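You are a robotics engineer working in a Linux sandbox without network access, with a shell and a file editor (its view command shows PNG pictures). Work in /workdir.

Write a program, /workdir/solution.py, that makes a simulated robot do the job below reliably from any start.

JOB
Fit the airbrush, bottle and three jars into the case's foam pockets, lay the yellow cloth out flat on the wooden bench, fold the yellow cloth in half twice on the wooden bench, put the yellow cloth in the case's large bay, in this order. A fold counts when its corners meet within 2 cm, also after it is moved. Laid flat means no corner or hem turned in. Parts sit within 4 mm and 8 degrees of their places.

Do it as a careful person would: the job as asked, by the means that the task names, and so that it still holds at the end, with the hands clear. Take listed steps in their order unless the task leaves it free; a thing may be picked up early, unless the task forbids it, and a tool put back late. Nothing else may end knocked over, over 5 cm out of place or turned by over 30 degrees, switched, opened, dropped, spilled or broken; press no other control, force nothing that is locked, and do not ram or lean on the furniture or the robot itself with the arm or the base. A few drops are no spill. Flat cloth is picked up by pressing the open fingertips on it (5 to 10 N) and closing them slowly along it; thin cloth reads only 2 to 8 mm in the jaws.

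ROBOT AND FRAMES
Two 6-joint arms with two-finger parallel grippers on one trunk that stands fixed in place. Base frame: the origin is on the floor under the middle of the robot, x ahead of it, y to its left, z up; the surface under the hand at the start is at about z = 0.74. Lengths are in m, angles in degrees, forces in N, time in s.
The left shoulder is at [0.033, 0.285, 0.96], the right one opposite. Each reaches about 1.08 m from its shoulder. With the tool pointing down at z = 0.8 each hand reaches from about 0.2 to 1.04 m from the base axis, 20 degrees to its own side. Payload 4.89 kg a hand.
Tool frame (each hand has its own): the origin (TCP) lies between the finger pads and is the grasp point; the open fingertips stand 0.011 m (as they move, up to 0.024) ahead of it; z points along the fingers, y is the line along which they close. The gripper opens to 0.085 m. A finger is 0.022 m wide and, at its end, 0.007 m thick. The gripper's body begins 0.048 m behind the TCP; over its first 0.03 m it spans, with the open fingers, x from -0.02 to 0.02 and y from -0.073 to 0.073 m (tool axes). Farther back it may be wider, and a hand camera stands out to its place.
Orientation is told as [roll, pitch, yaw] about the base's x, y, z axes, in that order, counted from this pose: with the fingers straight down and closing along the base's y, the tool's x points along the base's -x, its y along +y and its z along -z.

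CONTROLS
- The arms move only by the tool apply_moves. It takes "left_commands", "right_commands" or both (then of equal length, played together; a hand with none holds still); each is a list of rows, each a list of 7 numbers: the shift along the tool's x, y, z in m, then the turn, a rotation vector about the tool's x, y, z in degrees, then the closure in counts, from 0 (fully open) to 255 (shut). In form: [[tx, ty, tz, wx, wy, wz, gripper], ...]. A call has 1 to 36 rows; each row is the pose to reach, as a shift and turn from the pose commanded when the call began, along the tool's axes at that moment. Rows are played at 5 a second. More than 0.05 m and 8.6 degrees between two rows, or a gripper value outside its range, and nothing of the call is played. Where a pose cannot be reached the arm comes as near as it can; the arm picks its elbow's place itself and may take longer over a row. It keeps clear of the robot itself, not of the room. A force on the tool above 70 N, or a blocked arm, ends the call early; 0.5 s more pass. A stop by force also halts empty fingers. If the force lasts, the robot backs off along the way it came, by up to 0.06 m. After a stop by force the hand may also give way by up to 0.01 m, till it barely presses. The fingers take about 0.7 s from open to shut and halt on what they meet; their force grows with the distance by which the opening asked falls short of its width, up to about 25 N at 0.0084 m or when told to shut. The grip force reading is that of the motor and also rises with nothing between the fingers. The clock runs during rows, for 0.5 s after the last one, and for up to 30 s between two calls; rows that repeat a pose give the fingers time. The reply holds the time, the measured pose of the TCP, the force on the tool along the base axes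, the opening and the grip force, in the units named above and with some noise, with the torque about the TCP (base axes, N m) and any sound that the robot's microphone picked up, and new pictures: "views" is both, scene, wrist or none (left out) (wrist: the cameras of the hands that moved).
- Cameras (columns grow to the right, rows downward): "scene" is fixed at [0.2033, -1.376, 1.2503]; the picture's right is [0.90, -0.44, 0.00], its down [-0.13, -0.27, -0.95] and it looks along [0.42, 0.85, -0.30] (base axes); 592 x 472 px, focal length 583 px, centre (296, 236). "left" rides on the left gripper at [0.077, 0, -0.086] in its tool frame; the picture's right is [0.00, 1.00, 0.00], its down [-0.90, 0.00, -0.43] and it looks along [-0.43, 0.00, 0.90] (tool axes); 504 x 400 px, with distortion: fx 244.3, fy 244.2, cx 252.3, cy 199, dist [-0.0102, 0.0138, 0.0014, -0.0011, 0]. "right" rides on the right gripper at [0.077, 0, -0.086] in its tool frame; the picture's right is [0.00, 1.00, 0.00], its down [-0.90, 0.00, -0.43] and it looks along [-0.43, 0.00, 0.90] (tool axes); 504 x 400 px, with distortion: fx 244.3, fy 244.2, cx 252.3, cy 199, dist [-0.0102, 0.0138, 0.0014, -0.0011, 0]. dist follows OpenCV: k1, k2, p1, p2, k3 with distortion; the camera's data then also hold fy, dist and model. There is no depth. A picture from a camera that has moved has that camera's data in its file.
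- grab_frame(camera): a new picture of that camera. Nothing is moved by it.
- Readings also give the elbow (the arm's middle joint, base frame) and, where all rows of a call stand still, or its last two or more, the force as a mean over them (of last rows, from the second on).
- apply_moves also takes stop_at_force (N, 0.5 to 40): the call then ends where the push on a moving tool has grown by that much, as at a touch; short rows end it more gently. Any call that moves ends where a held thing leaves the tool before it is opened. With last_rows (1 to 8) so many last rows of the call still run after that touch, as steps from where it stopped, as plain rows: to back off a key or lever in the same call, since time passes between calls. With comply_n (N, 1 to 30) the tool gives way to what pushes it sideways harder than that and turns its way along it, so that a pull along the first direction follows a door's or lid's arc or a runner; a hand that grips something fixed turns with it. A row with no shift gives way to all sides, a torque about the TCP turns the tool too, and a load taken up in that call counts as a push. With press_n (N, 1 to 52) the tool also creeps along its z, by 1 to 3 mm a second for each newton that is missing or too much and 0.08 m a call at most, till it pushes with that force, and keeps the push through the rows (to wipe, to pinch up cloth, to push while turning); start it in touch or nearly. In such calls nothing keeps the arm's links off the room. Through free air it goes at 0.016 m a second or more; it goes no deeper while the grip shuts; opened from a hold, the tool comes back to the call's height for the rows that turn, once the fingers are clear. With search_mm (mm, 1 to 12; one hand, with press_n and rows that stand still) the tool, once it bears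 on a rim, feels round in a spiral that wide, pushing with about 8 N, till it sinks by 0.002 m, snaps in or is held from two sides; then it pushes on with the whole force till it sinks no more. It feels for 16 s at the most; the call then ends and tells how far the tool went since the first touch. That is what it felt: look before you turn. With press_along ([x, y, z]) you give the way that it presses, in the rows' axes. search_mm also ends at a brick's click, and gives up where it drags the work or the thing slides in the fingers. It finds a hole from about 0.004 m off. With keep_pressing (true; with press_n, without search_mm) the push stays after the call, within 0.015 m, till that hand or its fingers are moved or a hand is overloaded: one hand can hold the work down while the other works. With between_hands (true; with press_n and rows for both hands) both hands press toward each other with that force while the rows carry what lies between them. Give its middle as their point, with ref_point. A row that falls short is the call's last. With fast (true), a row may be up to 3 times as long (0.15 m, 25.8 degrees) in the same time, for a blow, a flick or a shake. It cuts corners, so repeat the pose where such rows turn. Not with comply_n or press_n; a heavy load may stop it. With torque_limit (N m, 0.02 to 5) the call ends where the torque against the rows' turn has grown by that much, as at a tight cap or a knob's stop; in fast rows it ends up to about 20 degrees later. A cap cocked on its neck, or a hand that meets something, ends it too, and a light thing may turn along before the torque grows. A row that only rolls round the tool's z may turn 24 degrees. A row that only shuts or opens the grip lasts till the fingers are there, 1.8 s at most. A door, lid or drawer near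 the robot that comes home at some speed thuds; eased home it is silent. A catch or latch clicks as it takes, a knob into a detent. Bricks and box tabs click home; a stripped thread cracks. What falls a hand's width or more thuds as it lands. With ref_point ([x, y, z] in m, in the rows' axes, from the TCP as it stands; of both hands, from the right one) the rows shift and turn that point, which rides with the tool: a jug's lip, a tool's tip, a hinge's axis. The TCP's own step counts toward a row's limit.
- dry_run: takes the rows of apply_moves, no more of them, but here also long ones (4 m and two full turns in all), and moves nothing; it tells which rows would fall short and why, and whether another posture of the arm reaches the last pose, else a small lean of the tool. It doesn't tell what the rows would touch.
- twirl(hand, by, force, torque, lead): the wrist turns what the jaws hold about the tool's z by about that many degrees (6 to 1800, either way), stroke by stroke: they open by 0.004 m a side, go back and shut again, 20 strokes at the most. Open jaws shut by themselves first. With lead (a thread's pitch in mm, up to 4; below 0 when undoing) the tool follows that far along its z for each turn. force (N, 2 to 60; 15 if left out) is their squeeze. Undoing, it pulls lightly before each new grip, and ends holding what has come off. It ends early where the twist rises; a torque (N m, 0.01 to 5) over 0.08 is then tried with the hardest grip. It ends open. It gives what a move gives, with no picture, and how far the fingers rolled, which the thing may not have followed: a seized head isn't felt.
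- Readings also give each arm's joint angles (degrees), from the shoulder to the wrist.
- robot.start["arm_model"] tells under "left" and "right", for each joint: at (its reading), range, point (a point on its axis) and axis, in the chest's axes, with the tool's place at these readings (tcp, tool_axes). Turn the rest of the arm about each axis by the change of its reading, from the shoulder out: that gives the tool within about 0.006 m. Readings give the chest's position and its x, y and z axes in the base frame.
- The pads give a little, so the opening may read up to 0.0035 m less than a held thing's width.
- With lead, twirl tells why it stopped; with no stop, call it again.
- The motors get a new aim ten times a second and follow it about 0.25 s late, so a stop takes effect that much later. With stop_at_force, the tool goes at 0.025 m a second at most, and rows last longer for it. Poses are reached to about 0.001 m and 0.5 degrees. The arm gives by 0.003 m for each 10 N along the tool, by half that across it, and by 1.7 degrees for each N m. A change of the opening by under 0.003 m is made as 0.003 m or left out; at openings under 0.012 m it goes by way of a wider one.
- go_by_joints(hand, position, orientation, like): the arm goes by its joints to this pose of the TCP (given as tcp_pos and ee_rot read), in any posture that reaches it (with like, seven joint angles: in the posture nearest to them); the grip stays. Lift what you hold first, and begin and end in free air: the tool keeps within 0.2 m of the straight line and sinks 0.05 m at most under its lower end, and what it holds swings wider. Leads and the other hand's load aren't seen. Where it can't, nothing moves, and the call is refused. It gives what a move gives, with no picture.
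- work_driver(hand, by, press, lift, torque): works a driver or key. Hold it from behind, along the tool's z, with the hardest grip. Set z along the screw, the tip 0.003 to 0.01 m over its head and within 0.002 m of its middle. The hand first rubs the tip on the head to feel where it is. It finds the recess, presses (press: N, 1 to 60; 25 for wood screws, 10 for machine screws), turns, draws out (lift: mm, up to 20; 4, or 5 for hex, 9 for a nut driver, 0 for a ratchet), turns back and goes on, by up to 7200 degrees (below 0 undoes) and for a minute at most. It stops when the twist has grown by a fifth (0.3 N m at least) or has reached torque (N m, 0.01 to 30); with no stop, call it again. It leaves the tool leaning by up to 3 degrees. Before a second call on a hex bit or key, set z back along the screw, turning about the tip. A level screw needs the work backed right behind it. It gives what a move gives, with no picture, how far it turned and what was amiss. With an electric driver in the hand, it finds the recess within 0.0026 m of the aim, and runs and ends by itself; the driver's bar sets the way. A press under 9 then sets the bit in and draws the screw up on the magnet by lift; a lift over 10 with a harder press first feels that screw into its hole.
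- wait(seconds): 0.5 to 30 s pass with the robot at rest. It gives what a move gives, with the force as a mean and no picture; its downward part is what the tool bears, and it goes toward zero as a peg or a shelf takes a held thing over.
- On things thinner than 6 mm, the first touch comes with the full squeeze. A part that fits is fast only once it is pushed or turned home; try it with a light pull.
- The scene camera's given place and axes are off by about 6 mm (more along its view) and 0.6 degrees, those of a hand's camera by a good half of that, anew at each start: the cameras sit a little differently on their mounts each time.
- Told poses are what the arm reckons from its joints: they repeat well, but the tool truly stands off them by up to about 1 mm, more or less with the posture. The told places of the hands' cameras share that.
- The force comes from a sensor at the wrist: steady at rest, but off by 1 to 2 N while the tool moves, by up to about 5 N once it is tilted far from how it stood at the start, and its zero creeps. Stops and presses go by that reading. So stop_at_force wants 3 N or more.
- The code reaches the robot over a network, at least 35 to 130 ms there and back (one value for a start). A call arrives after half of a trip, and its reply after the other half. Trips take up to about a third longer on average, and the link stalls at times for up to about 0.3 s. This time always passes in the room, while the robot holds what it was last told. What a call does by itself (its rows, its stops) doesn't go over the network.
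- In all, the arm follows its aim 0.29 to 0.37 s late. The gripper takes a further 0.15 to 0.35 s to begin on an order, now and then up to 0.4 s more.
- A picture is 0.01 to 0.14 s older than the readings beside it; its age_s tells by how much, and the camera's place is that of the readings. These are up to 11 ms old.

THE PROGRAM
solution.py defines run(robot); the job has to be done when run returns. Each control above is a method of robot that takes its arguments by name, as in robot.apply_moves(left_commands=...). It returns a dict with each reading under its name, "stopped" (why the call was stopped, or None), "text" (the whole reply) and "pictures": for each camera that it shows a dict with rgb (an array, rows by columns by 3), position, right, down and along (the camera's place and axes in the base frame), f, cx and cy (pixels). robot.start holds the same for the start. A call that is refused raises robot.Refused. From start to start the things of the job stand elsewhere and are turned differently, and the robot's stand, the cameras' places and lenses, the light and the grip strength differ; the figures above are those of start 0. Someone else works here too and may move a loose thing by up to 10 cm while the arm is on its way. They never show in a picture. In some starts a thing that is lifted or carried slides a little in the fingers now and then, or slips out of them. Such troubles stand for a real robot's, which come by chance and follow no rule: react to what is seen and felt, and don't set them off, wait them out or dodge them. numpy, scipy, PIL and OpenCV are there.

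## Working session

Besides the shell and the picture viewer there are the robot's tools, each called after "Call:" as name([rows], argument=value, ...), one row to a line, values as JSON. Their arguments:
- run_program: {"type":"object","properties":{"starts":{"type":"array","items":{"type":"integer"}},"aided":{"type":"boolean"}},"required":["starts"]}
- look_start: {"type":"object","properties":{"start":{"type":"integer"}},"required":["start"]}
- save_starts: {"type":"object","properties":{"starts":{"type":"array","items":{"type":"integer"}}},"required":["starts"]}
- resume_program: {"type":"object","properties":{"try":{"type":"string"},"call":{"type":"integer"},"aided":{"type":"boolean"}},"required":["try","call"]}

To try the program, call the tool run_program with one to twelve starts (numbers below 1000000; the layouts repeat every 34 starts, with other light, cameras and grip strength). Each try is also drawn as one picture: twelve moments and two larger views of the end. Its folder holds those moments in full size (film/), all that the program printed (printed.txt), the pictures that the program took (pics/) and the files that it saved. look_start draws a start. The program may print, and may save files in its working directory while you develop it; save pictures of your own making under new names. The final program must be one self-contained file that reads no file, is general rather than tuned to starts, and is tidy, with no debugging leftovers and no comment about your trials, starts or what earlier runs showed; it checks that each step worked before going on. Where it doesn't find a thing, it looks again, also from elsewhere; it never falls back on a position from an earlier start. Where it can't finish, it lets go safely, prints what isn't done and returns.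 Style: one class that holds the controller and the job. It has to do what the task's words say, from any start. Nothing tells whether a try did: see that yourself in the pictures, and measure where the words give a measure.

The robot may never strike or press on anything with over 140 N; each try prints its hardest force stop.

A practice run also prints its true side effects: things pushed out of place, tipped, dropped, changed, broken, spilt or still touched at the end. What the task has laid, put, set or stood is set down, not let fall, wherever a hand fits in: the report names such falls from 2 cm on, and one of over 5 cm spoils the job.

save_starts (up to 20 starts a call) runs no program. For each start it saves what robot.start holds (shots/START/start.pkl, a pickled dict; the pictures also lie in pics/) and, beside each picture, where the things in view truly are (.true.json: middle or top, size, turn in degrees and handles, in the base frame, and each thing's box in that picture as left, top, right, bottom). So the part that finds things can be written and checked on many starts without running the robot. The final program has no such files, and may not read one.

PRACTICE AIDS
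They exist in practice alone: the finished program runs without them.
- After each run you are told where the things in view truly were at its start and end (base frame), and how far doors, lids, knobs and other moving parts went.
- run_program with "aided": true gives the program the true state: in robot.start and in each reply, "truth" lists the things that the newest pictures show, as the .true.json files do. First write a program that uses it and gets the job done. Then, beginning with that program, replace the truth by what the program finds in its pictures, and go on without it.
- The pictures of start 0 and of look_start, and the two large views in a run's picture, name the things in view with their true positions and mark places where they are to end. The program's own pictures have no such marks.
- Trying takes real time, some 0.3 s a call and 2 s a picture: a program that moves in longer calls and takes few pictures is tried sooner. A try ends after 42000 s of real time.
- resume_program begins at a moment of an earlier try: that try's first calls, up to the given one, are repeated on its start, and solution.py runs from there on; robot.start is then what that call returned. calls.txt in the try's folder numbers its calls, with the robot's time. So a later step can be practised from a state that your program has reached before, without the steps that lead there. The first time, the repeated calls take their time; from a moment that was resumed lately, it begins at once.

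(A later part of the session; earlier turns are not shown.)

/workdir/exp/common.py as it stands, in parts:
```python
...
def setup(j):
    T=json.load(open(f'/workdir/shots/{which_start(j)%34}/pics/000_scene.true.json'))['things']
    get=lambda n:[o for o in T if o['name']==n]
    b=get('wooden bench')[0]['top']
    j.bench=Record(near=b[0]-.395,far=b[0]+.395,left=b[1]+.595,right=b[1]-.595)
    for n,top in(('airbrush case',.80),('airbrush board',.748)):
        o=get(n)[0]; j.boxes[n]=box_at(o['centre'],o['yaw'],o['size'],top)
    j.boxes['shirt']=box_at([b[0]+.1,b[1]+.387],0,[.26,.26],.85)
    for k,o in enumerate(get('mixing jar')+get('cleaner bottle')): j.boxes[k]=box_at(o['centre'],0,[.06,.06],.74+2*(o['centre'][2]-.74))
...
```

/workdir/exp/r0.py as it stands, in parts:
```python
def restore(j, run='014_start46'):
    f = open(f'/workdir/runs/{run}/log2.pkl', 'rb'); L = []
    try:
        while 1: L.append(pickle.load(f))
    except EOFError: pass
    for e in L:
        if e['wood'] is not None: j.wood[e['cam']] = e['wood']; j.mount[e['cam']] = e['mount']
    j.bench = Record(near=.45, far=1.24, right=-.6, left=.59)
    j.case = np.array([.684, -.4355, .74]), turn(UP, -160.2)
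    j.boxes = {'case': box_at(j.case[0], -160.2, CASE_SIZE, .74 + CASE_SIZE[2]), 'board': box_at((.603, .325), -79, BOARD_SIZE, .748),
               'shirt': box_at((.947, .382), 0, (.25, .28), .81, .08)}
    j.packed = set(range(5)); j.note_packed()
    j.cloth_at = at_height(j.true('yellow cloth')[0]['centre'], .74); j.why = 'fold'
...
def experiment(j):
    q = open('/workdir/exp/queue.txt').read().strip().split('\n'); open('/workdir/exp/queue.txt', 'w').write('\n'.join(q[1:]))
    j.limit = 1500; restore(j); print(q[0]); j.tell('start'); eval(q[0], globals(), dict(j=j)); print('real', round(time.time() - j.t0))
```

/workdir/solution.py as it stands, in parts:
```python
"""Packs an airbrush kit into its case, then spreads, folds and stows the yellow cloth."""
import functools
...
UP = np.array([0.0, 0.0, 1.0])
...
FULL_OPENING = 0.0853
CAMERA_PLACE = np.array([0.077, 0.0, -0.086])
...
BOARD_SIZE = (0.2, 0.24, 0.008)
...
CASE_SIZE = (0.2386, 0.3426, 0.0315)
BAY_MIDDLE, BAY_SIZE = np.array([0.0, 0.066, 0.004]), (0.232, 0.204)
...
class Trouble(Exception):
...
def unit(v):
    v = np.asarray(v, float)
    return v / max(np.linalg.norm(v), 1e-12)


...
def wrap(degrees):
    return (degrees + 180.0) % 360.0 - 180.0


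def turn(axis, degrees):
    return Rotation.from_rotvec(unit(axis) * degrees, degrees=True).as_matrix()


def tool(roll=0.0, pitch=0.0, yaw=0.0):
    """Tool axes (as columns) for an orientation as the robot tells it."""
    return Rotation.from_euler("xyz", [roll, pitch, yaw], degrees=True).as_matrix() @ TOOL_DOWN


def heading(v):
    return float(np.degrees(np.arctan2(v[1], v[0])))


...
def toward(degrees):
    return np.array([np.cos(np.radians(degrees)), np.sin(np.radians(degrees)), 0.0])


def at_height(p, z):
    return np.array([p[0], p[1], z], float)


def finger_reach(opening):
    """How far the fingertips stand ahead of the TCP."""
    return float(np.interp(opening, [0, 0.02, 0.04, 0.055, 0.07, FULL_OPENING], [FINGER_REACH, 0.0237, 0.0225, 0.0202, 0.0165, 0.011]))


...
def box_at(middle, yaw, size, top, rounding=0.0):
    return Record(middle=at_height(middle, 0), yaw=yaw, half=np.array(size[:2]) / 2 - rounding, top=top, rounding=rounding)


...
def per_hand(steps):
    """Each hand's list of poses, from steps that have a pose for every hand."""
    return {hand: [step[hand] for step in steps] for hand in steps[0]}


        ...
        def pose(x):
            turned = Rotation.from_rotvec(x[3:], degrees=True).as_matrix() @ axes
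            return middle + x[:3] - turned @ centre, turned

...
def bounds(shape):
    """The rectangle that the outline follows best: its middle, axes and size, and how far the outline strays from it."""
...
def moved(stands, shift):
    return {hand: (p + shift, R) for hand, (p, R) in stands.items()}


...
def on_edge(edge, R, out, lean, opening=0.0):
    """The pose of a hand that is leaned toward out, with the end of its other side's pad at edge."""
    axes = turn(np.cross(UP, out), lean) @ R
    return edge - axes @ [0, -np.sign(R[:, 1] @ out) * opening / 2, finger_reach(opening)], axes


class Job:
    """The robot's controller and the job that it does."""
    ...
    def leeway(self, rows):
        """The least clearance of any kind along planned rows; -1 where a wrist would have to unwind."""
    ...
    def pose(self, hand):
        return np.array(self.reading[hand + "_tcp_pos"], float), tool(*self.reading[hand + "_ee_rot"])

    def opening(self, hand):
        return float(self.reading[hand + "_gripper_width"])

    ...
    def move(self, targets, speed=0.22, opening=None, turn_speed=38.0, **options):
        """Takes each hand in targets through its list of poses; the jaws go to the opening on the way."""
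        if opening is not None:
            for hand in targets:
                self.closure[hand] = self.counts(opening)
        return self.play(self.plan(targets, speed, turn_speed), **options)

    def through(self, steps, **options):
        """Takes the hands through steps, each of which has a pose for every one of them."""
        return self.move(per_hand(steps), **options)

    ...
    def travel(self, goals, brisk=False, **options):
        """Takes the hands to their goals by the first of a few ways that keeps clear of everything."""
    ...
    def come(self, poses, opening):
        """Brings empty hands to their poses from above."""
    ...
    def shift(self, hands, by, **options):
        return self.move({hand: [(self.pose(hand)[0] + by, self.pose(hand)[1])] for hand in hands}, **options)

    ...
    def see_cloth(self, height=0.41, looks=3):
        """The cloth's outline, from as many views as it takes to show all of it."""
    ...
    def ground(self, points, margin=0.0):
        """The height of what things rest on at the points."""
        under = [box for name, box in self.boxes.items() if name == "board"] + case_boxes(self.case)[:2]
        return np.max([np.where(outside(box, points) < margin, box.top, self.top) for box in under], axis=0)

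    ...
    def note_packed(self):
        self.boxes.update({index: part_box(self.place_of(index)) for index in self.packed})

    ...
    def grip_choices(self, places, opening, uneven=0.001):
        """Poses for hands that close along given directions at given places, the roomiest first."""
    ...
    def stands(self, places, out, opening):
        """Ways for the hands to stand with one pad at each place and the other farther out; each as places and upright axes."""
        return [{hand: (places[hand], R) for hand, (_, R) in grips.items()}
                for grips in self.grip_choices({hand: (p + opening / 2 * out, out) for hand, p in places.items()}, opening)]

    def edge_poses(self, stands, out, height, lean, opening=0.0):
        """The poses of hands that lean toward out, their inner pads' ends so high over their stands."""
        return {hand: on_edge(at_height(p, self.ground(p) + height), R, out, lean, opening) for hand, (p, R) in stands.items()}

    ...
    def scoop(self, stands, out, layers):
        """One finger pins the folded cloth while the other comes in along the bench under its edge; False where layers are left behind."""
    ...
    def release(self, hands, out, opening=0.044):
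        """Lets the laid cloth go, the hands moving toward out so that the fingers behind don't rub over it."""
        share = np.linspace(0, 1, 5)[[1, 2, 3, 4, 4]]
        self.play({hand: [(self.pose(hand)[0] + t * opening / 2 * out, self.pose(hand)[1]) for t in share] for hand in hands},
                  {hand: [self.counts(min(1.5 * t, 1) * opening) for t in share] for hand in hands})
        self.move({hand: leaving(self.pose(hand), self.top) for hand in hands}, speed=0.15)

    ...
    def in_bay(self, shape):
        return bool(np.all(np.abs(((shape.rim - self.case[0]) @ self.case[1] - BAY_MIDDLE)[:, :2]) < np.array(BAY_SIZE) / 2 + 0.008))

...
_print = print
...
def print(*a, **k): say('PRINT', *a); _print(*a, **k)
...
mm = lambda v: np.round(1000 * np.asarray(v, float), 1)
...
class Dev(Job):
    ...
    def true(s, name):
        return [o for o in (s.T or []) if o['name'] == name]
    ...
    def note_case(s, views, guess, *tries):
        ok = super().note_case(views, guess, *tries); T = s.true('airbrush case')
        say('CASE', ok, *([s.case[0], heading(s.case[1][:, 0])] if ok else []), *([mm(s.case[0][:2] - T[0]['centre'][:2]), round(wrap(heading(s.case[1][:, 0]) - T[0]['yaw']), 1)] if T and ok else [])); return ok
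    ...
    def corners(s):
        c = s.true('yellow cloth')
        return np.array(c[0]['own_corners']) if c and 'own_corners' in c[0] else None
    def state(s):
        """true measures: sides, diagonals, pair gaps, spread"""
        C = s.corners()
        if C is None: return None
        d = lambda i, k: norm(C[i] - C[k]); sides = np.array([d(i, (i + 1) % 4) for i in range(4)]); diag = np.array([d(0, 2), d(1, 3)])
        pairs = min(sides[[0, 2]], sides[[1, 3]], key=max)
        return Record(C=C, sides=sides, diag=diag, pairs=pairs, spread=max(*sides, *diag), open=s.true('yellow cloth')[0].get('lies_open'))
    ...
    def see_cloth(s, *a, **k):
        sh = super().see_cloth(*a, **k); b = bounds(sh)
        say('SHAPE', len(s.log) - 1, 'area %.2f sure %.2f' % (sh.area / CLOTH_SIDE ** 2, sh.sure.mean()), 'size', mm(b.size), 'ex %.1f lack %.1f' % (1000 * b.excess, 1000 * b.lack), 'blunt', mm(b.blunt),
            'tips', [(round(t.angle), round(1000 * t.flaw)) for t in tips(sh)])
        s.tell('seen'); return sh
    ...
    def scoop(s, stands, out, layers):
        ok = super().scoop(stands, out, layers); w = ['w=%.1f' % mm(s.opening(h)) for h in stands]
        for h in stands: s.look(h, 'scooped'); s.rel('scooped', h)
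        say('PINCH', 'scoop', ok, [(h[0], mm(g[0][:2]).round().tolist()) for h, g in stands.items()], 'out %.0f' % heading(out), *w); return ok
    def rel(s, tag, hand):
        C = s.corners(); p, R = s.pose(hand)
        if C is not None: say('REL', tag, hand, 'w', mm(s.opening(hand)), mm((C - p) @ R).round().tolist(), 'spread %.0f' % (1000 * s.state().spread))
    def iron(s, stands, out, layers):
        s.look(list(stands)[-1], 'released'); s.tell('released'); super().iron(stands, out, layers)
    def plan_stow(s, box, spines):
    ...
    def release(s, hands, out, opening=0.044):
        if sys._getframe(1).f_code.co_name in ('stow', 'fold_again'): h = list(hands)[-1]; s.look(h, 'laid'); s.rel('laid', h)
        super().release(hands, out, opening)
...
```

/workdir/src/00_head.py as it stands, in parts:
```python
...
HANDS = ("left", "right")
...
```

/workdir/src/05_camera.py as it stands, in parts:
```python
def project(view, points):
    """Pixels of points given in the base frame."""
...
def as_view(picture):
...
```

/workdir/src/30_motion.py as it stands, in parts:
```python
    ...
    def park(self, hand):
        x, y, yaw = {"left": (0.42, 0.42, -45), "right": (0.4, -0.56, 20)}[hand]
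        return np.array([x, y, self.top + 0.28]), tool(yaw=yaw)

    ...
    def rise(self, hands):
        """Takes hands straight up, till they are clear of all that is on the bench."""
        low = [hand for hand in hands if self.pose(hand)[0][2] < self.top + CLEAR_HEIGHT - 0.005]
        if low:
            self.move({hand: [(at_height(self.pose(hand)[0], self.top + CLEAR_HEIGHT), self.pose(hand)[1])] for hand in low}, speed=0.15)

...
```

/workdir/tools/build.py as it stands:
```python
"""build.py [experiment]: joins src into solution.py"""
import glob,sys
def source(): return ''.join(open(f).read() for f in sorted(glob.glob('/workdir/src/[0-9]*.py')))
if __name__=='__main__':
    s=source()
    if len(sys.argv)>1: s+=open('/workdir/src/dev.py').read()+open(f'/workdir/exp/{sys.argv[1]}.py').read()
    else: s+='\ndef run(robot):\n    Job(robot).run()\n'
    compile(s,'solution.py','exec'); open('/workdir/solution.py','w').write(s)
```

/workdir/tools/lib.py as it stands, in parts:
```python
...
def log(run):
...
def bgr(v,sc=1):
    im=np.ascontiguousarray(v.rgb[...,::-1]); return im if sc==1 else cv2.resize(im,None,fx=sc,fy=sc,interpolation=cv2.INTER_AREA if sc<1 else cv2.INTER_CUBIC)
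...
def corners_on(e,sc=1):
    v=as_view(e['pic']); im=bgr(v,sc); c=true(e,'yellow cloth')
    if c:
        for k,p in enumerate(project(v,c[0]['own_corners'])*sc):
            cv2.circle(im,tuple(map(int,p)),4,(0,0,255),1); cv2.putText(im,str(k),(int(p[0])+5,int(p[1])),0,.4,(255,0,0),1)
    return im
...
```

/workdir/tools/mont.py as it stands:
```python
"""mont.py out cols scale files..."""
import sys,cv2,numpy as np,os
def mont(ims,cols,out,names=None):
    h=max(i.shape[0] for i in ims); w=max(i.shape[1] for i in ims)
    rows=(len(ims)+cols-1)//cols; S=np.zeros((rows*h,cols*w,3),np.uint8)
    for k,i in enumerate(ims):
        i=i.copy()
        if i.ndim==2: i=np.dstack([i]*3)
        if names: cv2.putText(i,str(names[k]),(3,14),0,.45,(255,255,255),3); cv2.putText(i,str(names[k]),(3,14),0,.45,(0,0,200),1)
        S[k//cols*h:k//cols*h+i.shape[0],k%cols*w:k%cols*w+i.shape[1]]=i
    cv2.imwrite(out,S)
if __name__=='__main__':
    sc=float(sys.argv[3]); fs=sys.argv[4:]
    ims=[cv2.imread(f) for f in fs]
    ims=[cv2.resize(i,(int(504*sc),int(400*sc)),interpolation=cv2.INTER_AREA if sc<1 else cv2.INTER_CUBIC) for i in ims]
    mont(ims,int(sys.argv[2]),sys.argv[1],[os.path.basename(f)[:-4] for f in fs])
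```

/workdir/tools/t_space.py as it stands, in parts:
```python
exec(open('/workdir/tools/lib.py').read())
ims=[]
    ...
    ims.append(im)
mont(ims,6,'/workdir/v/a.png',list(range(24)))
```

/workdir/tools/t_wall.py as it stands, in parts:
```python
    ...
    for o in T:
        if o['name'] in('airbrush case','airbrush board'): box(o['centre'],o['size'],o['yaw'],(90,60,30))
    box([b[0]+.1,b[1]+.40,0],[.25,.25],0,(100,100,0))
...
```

```bash
cd /workdir; cat > exp/r3.py <<'E'

def restore(j, run='025_start41'):
    f = open(f'/workdir/runs/{run}/log2.pkl', 'rb'); L = []
    try:
        while 1: L.append(pickle.load(f))
    except EOFError: pass
    T = {}
    for e in L[:89]:
        if e['wood'] is not None: j.wood[e['cam']] = e['wood']; j.mount[e['cam']] = e['mount']
        T.update({o['name']: o for o in e['truth'] or []})
    b = T['wooden bench']['top']; j.bench = Record(near=b[0] - .395, far=b[0] + .395, left=b[1] + .595, right=b[1] - .595)
    o = T['airbrush case']; j.case = at_height(o['centre'], .74), turn(UP, o['yaw']); j.boxes = {'case': box_at(j.case[0], o['yaw'], CASE_SIZE, .74 + CASE_SIZE[2])}
    o = T['airbrush board']; j.boxes['board'] = box_at(o['centre'], o['yaw'], BOARD_SIZE, .748); j.boxes['shirt'] = box_at([b[0] + .11, b[1] + .387], 0, [.25, .26], .792, .1)
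    j.packed = set(range(5)); j.note_packed(); j.cloth_at = at_height(T['yellow cloth']['centre'], .74); j.why = 'fold'; j.T = list(T.values())
def peek(j, point, course, hand='left', high=.075):
    best = None
    for swing, pitch, far in itertools.product((0, 15, -15, 30, 45), (-45, -35), (.22, .26)):
        R = tool(0, pitch, course + swing); p = at_height(point, .74 + high) - far * toward(course + swing) - R @ CAMERA_PLACE
        if j.room(hand, p, R) > .008: best = p, R; break
    j.holding = hand; j.travel({hand: best}, brisk=True, opening=FULL_OPENING)
def snap(j, tag, cam='left'):
    j.look(cam, tag); C = j.corners()
    if C is not None: print(tag, '%.0f' % (1000 * j.state().spread), mm(C - [*C.mean(0)[:2], .74]).round().astype(int).tolist() if j.state().spread < .09 else '', C.mean(0)[:2].round(3))
def strip(j):
    C = j.corners(); k = np.argsort(C[:, 0]); a = unit((C[k[2:]].mean(0) - C[k[:2]].mean(0)) * [1, 1, 0]); b = np.cross(UP, a); b *= np.sign(b @ (j.cloth_at - C.mean(0)))
    return at_height(C.mean(0), 0) + .083 * b, a, b
def roomy(j, hand, cands):
    return max(cands, key=lambda rows: j.leeway({hand: rows}))
def scoop1(j, hand, pin, out, layers, k=0):
    st = j.stands({hand: pin}, out, layers.opening)[k]; Job.scoop(j, st, out, layers); print('w', mm(j.opening(hand))); return st
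def flip(j, d=.036, gap=.008, across=0, lean=40, short=.004, force=10, thick=.002, most=8, hand='right', k=0, pics=True, wide=.05, low=.011, arc=.6, speed=.13):
    S, a, b = strip(j); way = -a; half = .167; j.way, j.b, j.S = way, b, S
    st = scoop1(j, hand, S + (d - half) * way + across * b, -way, Record(inset=d, opening=d + gap, thick=thick, lean=most, force=force, held=0), k)
    if pics: j.look('left', 'scooped'); j.rel('scooped', hand)
    r = half - d - short
    j.through([j.edge_poses(moved(st, r * (1 - np.cos(t)) * way), way, low + arc * r * np.sin(t), np.interp(t, [0, np.pi], [-most, lean])) for t in np.linspace(0, np.pi, 7)[1:]], speed=speed)
    if pics: j.look('left', 'laid'); j.rel('laid', hand)
    Job.release(j, [hand], way, wide); j.cloth_at = S + .083 * way; snap(j, 'released')
def pat(j, ins=(.047,), wide=.066, force=6, rows=6, hand='right', tag='patted'):
    way, b = j.way, j.b; C = j.corners(); low = C[np.argsort(C[:, 2])[:2]].mean(0) * [1, 1, 0]
    for i in ins:
        p = low + i * b - .008 * way
        R = j.grip_choices({hand: (p, b)}, wide)[0][hand][1]; z = j.ground(p) + finger_reach(wide) + .005
        j.come({hand: (at_height(p - .027 * way, z + .03), R)}, wide)
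        j.move({hand: [(at_height(p - .025 * way, z + .02), R), (at_height(p, z + .002), R)]}, speed=.04)
        j.play({hand: [j.pose(hand)] * rows}, press_n=force); j.shift([hand], .05 * UP, speed=.08)
    snap(j, tag)
def stow(j, side='spine', d=.04, gap=.012, thick=.003, most=7, force=10, lean=25, hand='right', front=.016, over=.005, wide=.05, across=0, pics=True):
    mid = j.S + .083 * j.way; way = {'spine': -j.way, 'hem': j.way}[side]; half = .085; depth = 2 * half - d
    layers = Record(inset=d, opening=d + gap, thick=thick, lean=most, force=force, held=0)
    bay = j.case[0] + j.case[1] @ BAY_MIDDLE; high = .06 + depth + .04; found = []
    up = [(-.3 * depth, .7 * depth), (-.7 * depth, depth), (-.7 * depth, high)]
    down = [(-depth - .085, high, 0), (-depth - .085, depth + .035, 0), (-depth - .05, depth + over, 0), (-depth, depth - .012, 0), (-.02, .024, lean), (0, .014, lean)]
    for quarter in (0, 2):
        swing = wrap(heading(j.case[1][:, 0]) + 90 * quarter - heading(way)); frame = turn(UP, swing); out = frame @ way
        end = bay + (BAY_SIZE[0] / 2 - front - d) * out + frame @ (across * j.b)
        for st in j.stands({hand: mid + (half - d) * way + across * j.b}, way, layers.opening):
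            peel = [j.edge_poses(moved(st, x * way), way, z, 0) for x, z in up]
            lay = [{hand: on_edge(end + x * out + z * UP, frame @ st[hand][1], out, l)} for x, z, l in down]
            room = j.leeway(per_hand(peel + lay))
            if room > .003: found.append((abs(swing), st, peel, lay, out))
    _, st, peel, lay, out = min(found, key=lambda e: e[0])
    Job.scoop(j, st, way, layers); print('w', mm(j.opening(hand))); snap(j, 'scooped')
    j.through(peel, speed=.12)
    if pics: snap(j, 'hanging')
    j.through(lay[:2], speed=.13, turn_speed=30); j.through(lay[2:], speed=.1)
    if pics: snap(j, 'laid', hand)
    Job.release(j, [hand], out, wide); j.cloth_at = at_height(bay, .74); j.holding = 'left'
    sh = Job.see_cloth(j, .28, 1); bx = bounds(sh); C = j.corners()
    print('stowed %.0f' % (1000 * j.state().spread), mm((C - [*C.mean(0)[:2], .74]) @ turn(UP, heading(out))).round().astype(int).tolist(), mm(bx.size).round(), 'ex', mm(bx.excess), 'lack', mm(bx.lack), j.in_bay(sh), mm((bx.middle - bay) @ j.case[1])[:2])
def experiment(j):
    q = open('/workdir/exp/queue.txt').read().strip().split('\n'); open('/workdir/exp/queue.txt', 'w').write('\n'.join(q[1:]))
    j.limit = 1500; restore(j); print(q[0]); j.look('left', 'start'); S, a, b = strip(j)
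    peek(j, S - .1 * a - .083 * b, heading(b)); exec(q[0], globals(), dict(j=j)); print('real', round(time.time() - j.t0))
E
cat > tools/dry3.py <<'E'
import os,sys; sys.path.insert(0,'/workdir/tools'); os.chdir('/tmp')
from fake import Fake
exec(open('/workdir/solution.py').read())
class F(Fake):
    def grab_frame(s,camera): return dict(pictures=s.start['pictures'],text='',stopped=None)
j=Dev(F(7)); restore(j); print=_print; print(j.bench,j.case[0],j.boxes['board'].middle,j.corners())
def look(c,tag=''): pass
j.look=look; _play=Job.play
def play(s,poses,closures=None,**o):
    lee=s.leeway(poses)
    if lee<.004: _print('lee',round(lee,3),[sys._getframe(k).f_code.co_name for k in (2,3,4)])
    return _play(s,poses,closures,**o)
Job.play=play
S,a,b=strip(j); peek(j,S-.1*a-.083*b,heading(b)); print(j.pose('left')[0],j.reading['left_ee_rot'])
flip(j); C=j.true('yellow cloth')[0]; c=np.array(C['own_corners']); c[:]=c[c[:,0].argmin()]; C['own_corners']=c.tolist()
try: exec(sys.argv[1])
except Trouble as t: print(t)
print(j.reading['clock'])
E
python3 tools/build.py r3 && timeout 100 python3 tools/dry3.py "pat(j); stow(j)" 2>&1 | tail -25 | cut -c1-200
```

```text
namespace(near=0.44999999999999996, far=1.24, left=0.69, right=-0.5) [ 0.685 -0.194  0.74 ] [0.645 0.475 0.   ] [[0.807 0.197 0.741]
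 [0.807 0.204 0.743]
 [0.475 0.189 0.744]
 [0.476 0.184 0.741]]
[0.5369 0.2939 0.8086] [0.0, -45.0, -87.6]
Traceback (most recent call last):
  File "/workdir/tools/dry3.py", line 15, in <module>
    flip(j); C=j.true('yellow cloth')[0]; c=np.array(C['own_corners']); c[:]=c[c[:,0].argmin()]; C['own_corners']=c.tolist()
    ~~~~^^^
  File "<string>", line 2451, in flip
  File "<string>", line 2448, in scoop1
IndexError: list index out of range
```

```bash
cd /workdir; python3 - <<'E'
s=open('exp/r3.py').read()
s=s.replace("def peek(j, point, course, hand='left', high=.075)","def peek(j, point, course, hand='right', high=.085)")
s=s.replace("(0, 15, -15, 30, 45), (-45, -35), (.22, .26)","(0, -15, 15, -30, -45), (-45, -35), (.3, .34)")
s=s.replace("def snap(j, tag, cam='left')","def snap(j, tag, cam='right')")
s=s.replace("most=8, hand='right', k=0","most=8, hand='left', k=0").replace("j.look('left', 'scooped')","j.look('right', 'scooped')").replace("j.look('left', 'laid')","j.look('right', 'laid')")
s=s.replace("rows=6, hand='right', tag","rows=6, hand='left', tag")
s=s.replace("    mid = j.S + .083 * j.way;","    j.holding = None; j.rise(HANDS); j.travel({'left': j.park('left'), 'right': (np.array([.5, -.1, .95]), tool(yaw=40))}, brisk=True)\n    mid = j.S + .083 * j.way;")
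s=s.replace("snap(j, 'scooped')\n","snap(j, 'scooped', hand)\n").replace("snap(j, 'hanging')","snap(j, 'hanging', 'scene')").replace("; j.holding = 'left'\n","\n")
s=s.replace("peek(j, S - .1 * a - .083 * b, heading(b))","peek(j, S - .14 * a - .083 * b, heading(-b))")
open('exp/r3.py','w').write(s)
s=open('tools/dry3.py').read().replace("peek(j,S-.1*a-.083*b,heading(b)); print(j.pose('left')[0],j.reading['left_ee_rot'])","peek(j,S-.14*a-.083*b,heading(-b)); print(j.pose('right')[0],j.reading['right_ee_rot'])")
open('tools/dry3.py','w').write(s)
E
python3 tools/build.py r3 && timeout 100 python3 tools/dry3.py "pat(j); stow(j)" 2>&1 | tail -25 | cut -c1-200
```

```text
namespace(near=0.44999999999999996, far=1.24, left=0.69, right=-0.5) [ 0.685 -0.194  0.74 ] [0.645 0.475 0.   ] [[0.807 0.197 0.741]
 [0.807 0.204 0.743]
 [0.475 0.189 0.744]
 [0.476 0.184 0.741]]
[0.5092 0.003  0.8186] [-0.0, -45.0, 92.4]
w 2.0
released 332  [0.641 0.194]
patted 0 [[0, 0, 4], [0, 0, 4], [0, 0, 4], [0, 0, 4]] [0.475 0.189]
w 2.0
scooped 0 [[0, 0, 4], [0, 0, 4], [0, 0, 4], [0, 0, 4]] [0.475 0.189]
hanging 0 [[0, 0, 4], [0, 0, 4], [0, 0, 4], [0, 0, 4]] [0.475 0.189]
laid 0 [[0, 0, 4], [0, 0, 4], [0, 0, 4], [0, 0, 4]] [0.475 0.189]
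Traceback (most recent call last):
  File "/workdir/tools/dry3.py", line 16, in <module>
    try: exec(sys.argv[1])
         ~~~~^^^^^^^^^^^^^
  File "<string>", line 1, in <module>
  File "<string>", line 2488, in stow
  File "<string>", line 1260, in see_cloth
  File "<string>", line 729, in cloth_shape
  File "<string>", line 388, in from_above
  File "<string>", line 158, in project
AttributeError: 'NoneType' object has no attribute 'origin'
```

```bash
cd /workdir; echo "flip(j); pat(j); stow(j)" > exp/queue.txt
```

```text
(no output)
```

Call:
resume_program(try="025_start41", call=435, aided=true)

```text
start 41: the program ran to its end; ended at 904 s after 47 calls; force stops 0; side effects: none; picture: runs/026_start41/film.png
truly, at the start (base frame, m): airbrush case middle [0.685, -0.194, 0.755], turned 175.0 degrees; airbrush middle [0.579, 0.435, 0.755], turned -90.0 degrees; mixing jar middle [0.686, 0.524, 0.771], turned -161.0 degrees; mixing jar middle [0.524, 0.287, 0.756], turned 0.0 degrees; mixing jar middle [0.659, 0.375, 0.771], turned -23.0 degrees; cleaner bottle middle [0.834, 0.342, 0.76], turned 84.0 degrees; yellow cloth middle [0.641, 0.171, 0.768], its own corners [[0.631, 0.152, 0.741], [0.712, 0.068, 0.746], [0.605, 0.219, 0.756], [0.607, 0.294, 0.741]], 19% lying open; wooden bench top [0.845, 0.095, 0.74], turned -90.0 degrees; case's large bay top [0.679, -0.26, 0.744], turned 175.0 degrees; airbrush board middle [0.645, 0.435, 0.744], turned -90.0 degrees
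truly, at the end (base frame, m): airbrush case middle [0.699, -0.199, 0.755], turned 177.0 degrees; airbrush middle [0.71, -0.069, 0.759], turned 177.0 degrees; mixing jar middle [0.678, -0.133, 0.775], turned 2.0 degrees; mixing jar middle [0.789, -0.137, 0.775], turned 0.0 degrees; mixing jar middle [0.734, -0.136, 0.775], turned 142.0 degrees; cleaner bottle middle [0.618, -0.126, 0.794], turned -24.0 degrees; yellow cloth middle [0.536, 0.109, 0.744], its own corners [[0.461, 0.181, 0.753], [0.452, 0.188, 0.747], [0.453, 0.188, 0.743], [0.453, 0.183, 0.741]], 27% lying open; wooden bench top [0.845, 0.095, 0.74], turned -90.0 degrees; case's large bay top [0.695, -0.265, 0.744], turned 177.0 degrees; airbrush board middle [0.645, 0.475, 0.744], turned -90.0 degrees
flip(j); pat(j); stow(j)
w 4.3
released 33 [[16, -6, 26], [-6, 3, 8], [-5, 4, 3], [-5, -2, 1]] [0.453 0.183]
patted 15 [[6, -4, 13], [-3, 3, 7], [-2, 4, 3], [-2, -2, 1]] [0.45  0.183]
w 0.0
scooped 15 [[6, -4, 13], [-3, 3, 7], [-2, 3, 3], [-2, -2, 1]] [0.455 0.185]
hanging 15 [[6, -4, 13], [-3, 3, 7], [-2, 3, 3], [-2, -2, 1]] [0.455 0.185]
laid 15 [[6, -4, 13], [-3, 3, 7], [-2, 3, 3], [-2, -2, 1]] [0.455 0.185]
stowed 15 [[7, -3, 13], [-3, 3, 7], [-2, 3, 3], [-2, -2, 1]] [166.  49.] ex 1.4 lack 3.6 False [ 162.6 -287.2]
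real 192
```

```bash
cd /workdir; cut -c1-230 runs/026_start41/dev.txt | sed -E 's/ lee / L/' | head -70; cat > tools/t_all.py <<'E'
"""t_all.py RUNDIR [regex] : whole pictures of a resumed try, cropped round the cloth corners if C=1"""
exec(open('/workdir/tools/lib.py').read()); import re
N=int(os.environ.get('N',4)); S=float(os.environ.get('SC',.8)); ims=[]
for run in sys.argv[1].split(','):
  for i,e in enumerate(log(run if '_' in run else run+'_start41')):
    if len(sys.argv)>2 and not re.search(sys.argv[2],e['tag']): continue
    im=corners_on(e,2) if true(e,'yellow cloth') else bgr(as_view(e['pic']),2)
    if os.environ.get('C') and true(e,'yellow cloth'):
        h=int(os.environ['C']); C=np.array(true(e,'yellow cloth')[0]['own_corners']); q=2*project(as_view(e['pic']),C[C[:,0].argsort()][[0 if e['tag']!='scooped' else 3]])[0]
        x,y=int(np.clip(q[0]-h*1.26,0,im.shape[1]-2.52*h)),int(np.clip(q[1]-h,0,im.shape[0]-2*h)); im=im[y:y+2*h,x:x+int(2.52*h)]
    im=np.ascontiguousarray(cv2.resize(im,(int(504*S),int(400*S)),interpolation=cv2.INTER_AREA)); cv2.putText(im,f'{run[:3]}:{i} {e["tag"][:14]} {e["cam"][0]}',(2,12),0,.45,(0,0,255),1); ims.append(im)
ims+=[np.zeros_like(ims[0])]*(-len(ims)%N)
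cv2.imwrite('/workdir/v/a.png',np.vstack([np.hstack(ims[k:k+N]) for k in range(0,len(ims),N)]))
E
rm -f v/a.png; N=3 SC=1 timeout 100 python3 tools/t_all.py 026 'start|scooped|laid|released|patted'
```

```text
PRINT flip(j); pat(j); stow(j)
  look 0 left start call 2
   [3 829/3] r [0.5076, 0.0028, 0.8168] [0.5, -44.6, 92.1] w=0.0853 F=[0.3, -0.2, 1.0] move hurry L0.036 
   [4 832/5] l [0.7986, 0.1178, 0.8898] [-2.4, 0.1, -87.3] w=0.044 F=[0.5, 0.7, 0.7] move hurry L0.180 
   [5 834/7] l [0.7986, 0.1171, 0.7877] [-2.4, 0.1, -87.8] w=0.044 F=[0.6, 1.1, 0.9] move come L0.078 
   [6 836/9] l [0.7985, 0.1174, 0.7691] [-2.0, -0.2, -87.8] w=0.044 F=[0.2, 1.1, 0.7] move touch_down L0.059 
   [7 838/15] l [0.7989, 0.1174, 0.7634] [-2.0, -0.1, -87.8] w=0.0444 F=[-0.6, 2.0, 8.4] T=[-0.18, 0.16, 0.01] press touch_down L0.059 
   [8 841/34] l [0.7801, 0.1161, 0.7652] [-7.9, 0.1, -87.3] w=0.0043 F=[2.9, 0.2, 8.3] T=[-0.03, 0.05, 0.01] scoop scoop1 L0.051 
   [9 843/43] l [0.7786, 0.116, 0.7817] [-8.2, 0.2, -87.4] w=0.0043 F=[1.0, 0.5, 0.0] move shift L0.055 
PRINT w 4.3
  look 1 right scooped call 11
REL scooped left w 4.3 [[64.0, 29.0, 25.0], [74.0, 34.0, 18.0], [86.0, -286.0, 80.0], [80.0, -285.0, 82.0]] spread 326
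   [12 848/71] l [0.5067, 0.1051, 0.7681] [40.2, -0.1, -87.6] w=0.0041 F=[-0.1, 1.1, -0.2] move through L0.018 
  look 2 right laid call 14
REL laid left w 4.1 [[71.0, 20.0, 22.0], [77.0, 27.0, 11.0], [84.0, -32.0, 2.0], [79.0, -35.0, 5.0]] spread 62
   [15 850/86] l [0.4818, 0.104, 0.769] [40.3, -0.1, -87.6] w=0.0512 F=[1.4, 0.9, 2.1] release flip L0.017 
   [16 853/94] l [0.4819, 0.104, 0.8891] [0.0, -0.1, -87.7] w=0.05 F=[0.3, 0.7, -0.3] move release L0.027 
  look 3 right released call 18
PRINT released 33 [[16, -6, 26], [-6, 3, 8], [-5, 4, 3], [-5, -2, 1]] [0.453 0.183]
   [19 856/97] l [0.4851, 0.1391, 0.8902] [0.0, 0.0, 2.4] w=0.0659 F=[1.0, 1.7, 1.0] move hurry L0.083 
   [20 858/98] l [0.4848, 0.1384, 0.7922] [0.0, 0.0, 2.3] w=0.0659 F=[0.5, 1.8, 0.2] move come L0.050 
   [21 861/106] l [0.4579, 0.1374, 0.7646] [0.0, 0.0, 2.3] w=0.0659 F=[0.9, 0.8, 0.8] move pat L0.047 
   [22 863/119] l [0.4582, 0.1376, 0.7625] [-0.1, -0.1, 2.3] w=0.0664 F=[1.2, 1.3, 5.9] T=[-0.33, 0.06, 0.01] pat <module> L0.049 
   [23 865/125] l [0.4576, 0.1376, 0.811] [0.0, 0.0, 2.3] w=0.0659 F=[0.4, 0.8, 0.1] move shift L0.049 
  look 4 right patted call 25
PRINT patted 15 [[6, -4, 13], [-3, 3, 7], [-2, 4, 3], [-2, -2, 1]] [0.45  0.183]
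   [26 867/128] l [0.4585, 0.1374, 0.8898] [0.0, 0.0, 2.3] w=0.0659 F=[0.8, 1.3, -0.2] | r [0.5078, 0.0028, 0.8902] [0.4, -44.6, 92.1] w=0.0853 F=[-0.1, -0.8, 0.9] move rise L0.043 
   [27 870/129] l [0.418, 0.4195, 1.0206] [0.2, -0.1, -44.7] w=0.0659 F=[0.5, 1.5, -0.2] | r [0.4996, -0.1005, 0.9493] [0.2, -0.2, 40.3] w=0.0853 F=[0.2, -0.5, 0.4] move hurry L0.083 
   [28 872/131] l [0.4202, 0.4195, 1.0202] [-0.1, 0.1, -45.2] w=0.0659 F=[0.1, 1.0, -0.6] | r [0.6354, 0.1098, 0.8895] [2.8, 0.3, 92.1] w=0.0524 F=[-0.4, 0.2, -0.2] move hurry L0.128 
   [29 874/132] r [0.6337, 0.1101, 0.788] [2.6, -0.1, 92.4] w=0.0524 F=[-0.7, 0.0, 0.6] move come L0.077 
   [30 876/137] r [0.6341, 0.11, 0.7687] [3.0, -0.4, 92.4] w=0.0524 F=[-0.7, 0.3, 1.0] move touch_down L0.058 
   [31 878/146] r [0.6339, 0.1104, 0.7647] [3.4, -0.3, 92.4] w=0.0536 F=[-1.6, -0.8, 10.4] T=[-0.14, 0.3, 0.04] press touch_down L0.058 
   [32 881/167] r [0.6112, 0.1095, 0.7702] [6.5, -0.1, 92.5] w=0.0 F=[3.0, 0.1, 9.5] T=[-0.04, -0.04, 0.02] scoop stow L0.054 
   [33 883/173] r [0.6093, 0.1091, 0.7864] [6.8, -0.1, 92.5] w=0.0 F=[-0.8, -0.4, -0.5] move shift L0.061 
PRINT w 0.0
  look 5 right scooped call 35
PRINT scooped 15 [[6, -4, 13], [-3, 3, 7], [-2, 3, 3], [-2, -2, 1]] [0.455 0.185]
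   [36 887/177] r [0.5159, 0.1061, 0.9936] [-0.2, 0.3, 92.4] w=0.0 F=[-0.3, 0.4, -0.4] move through L0.083 
  look 6 scene hanging call 38
PRINT hanging 15 [[6, -4, 13], [-3, 3, 7], [-2, 3, 3], [-2, -2, 1]] [0.455 0.185]
   [39 893/182] r [0.5248, -0.2467, 0.9326] [0.1, 0.0, 85.2] w=0.0 F=[-0.6, 0.4, 0.3] move through L0.166 
   [40 896/185] r [0.7487, -0.2663, 0.7791] [25.0, 0.0, 84.7] w=0.0 F=[-1.6, -0.4, -0.3] move through L0.019 
  look 7 right laid call 42
PRINT laid 15 [[6, -4, 13], [-3, 3, 7], [-2, 3, 3], [-2, -2, 1]] [0.455 0.185]
   [43 899/188] r [0.7735, -0.2681, 0.7802] [24.8, -0.1, 84.8] w=0.0496 F=[-3.6, 0.2, 3.3] release stow L0.021 
   [44 901/189] r [0.7742, -0.2681, 0.8889] [0.4, 0.3, 84.7] w=0.05 F=[-0.6, -0.3, -0.1] move release L0.044 
   [45 903/191] l [0.4196, 0.42, 1.0201] [-0.1, 0.1, -44.7] w=0.0659 F=[0.1, 1.6, 0.9] | r [0.6788, -0.2705, 1.0201] [-0.1, -0.2, 90.2] w=0.0853 F=[0.2, 0.1, -0.4] move hurry L0.128 
  look 8 right see_cloth stow call 47
PRINT stowed 15 [[7, -3, 13], [-3, 3, 7], [-2, 3, 3], [-2, -2, 1]] [166.  49.] ex 1.4 lack 3.6 False [ 162.6 -287.2]
PRINT real 192
TIME 192 {'wait': 17, 'grab_frame': 6, 'apply_moves': 169} cpu 2 pictures 9
MEM 139
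```

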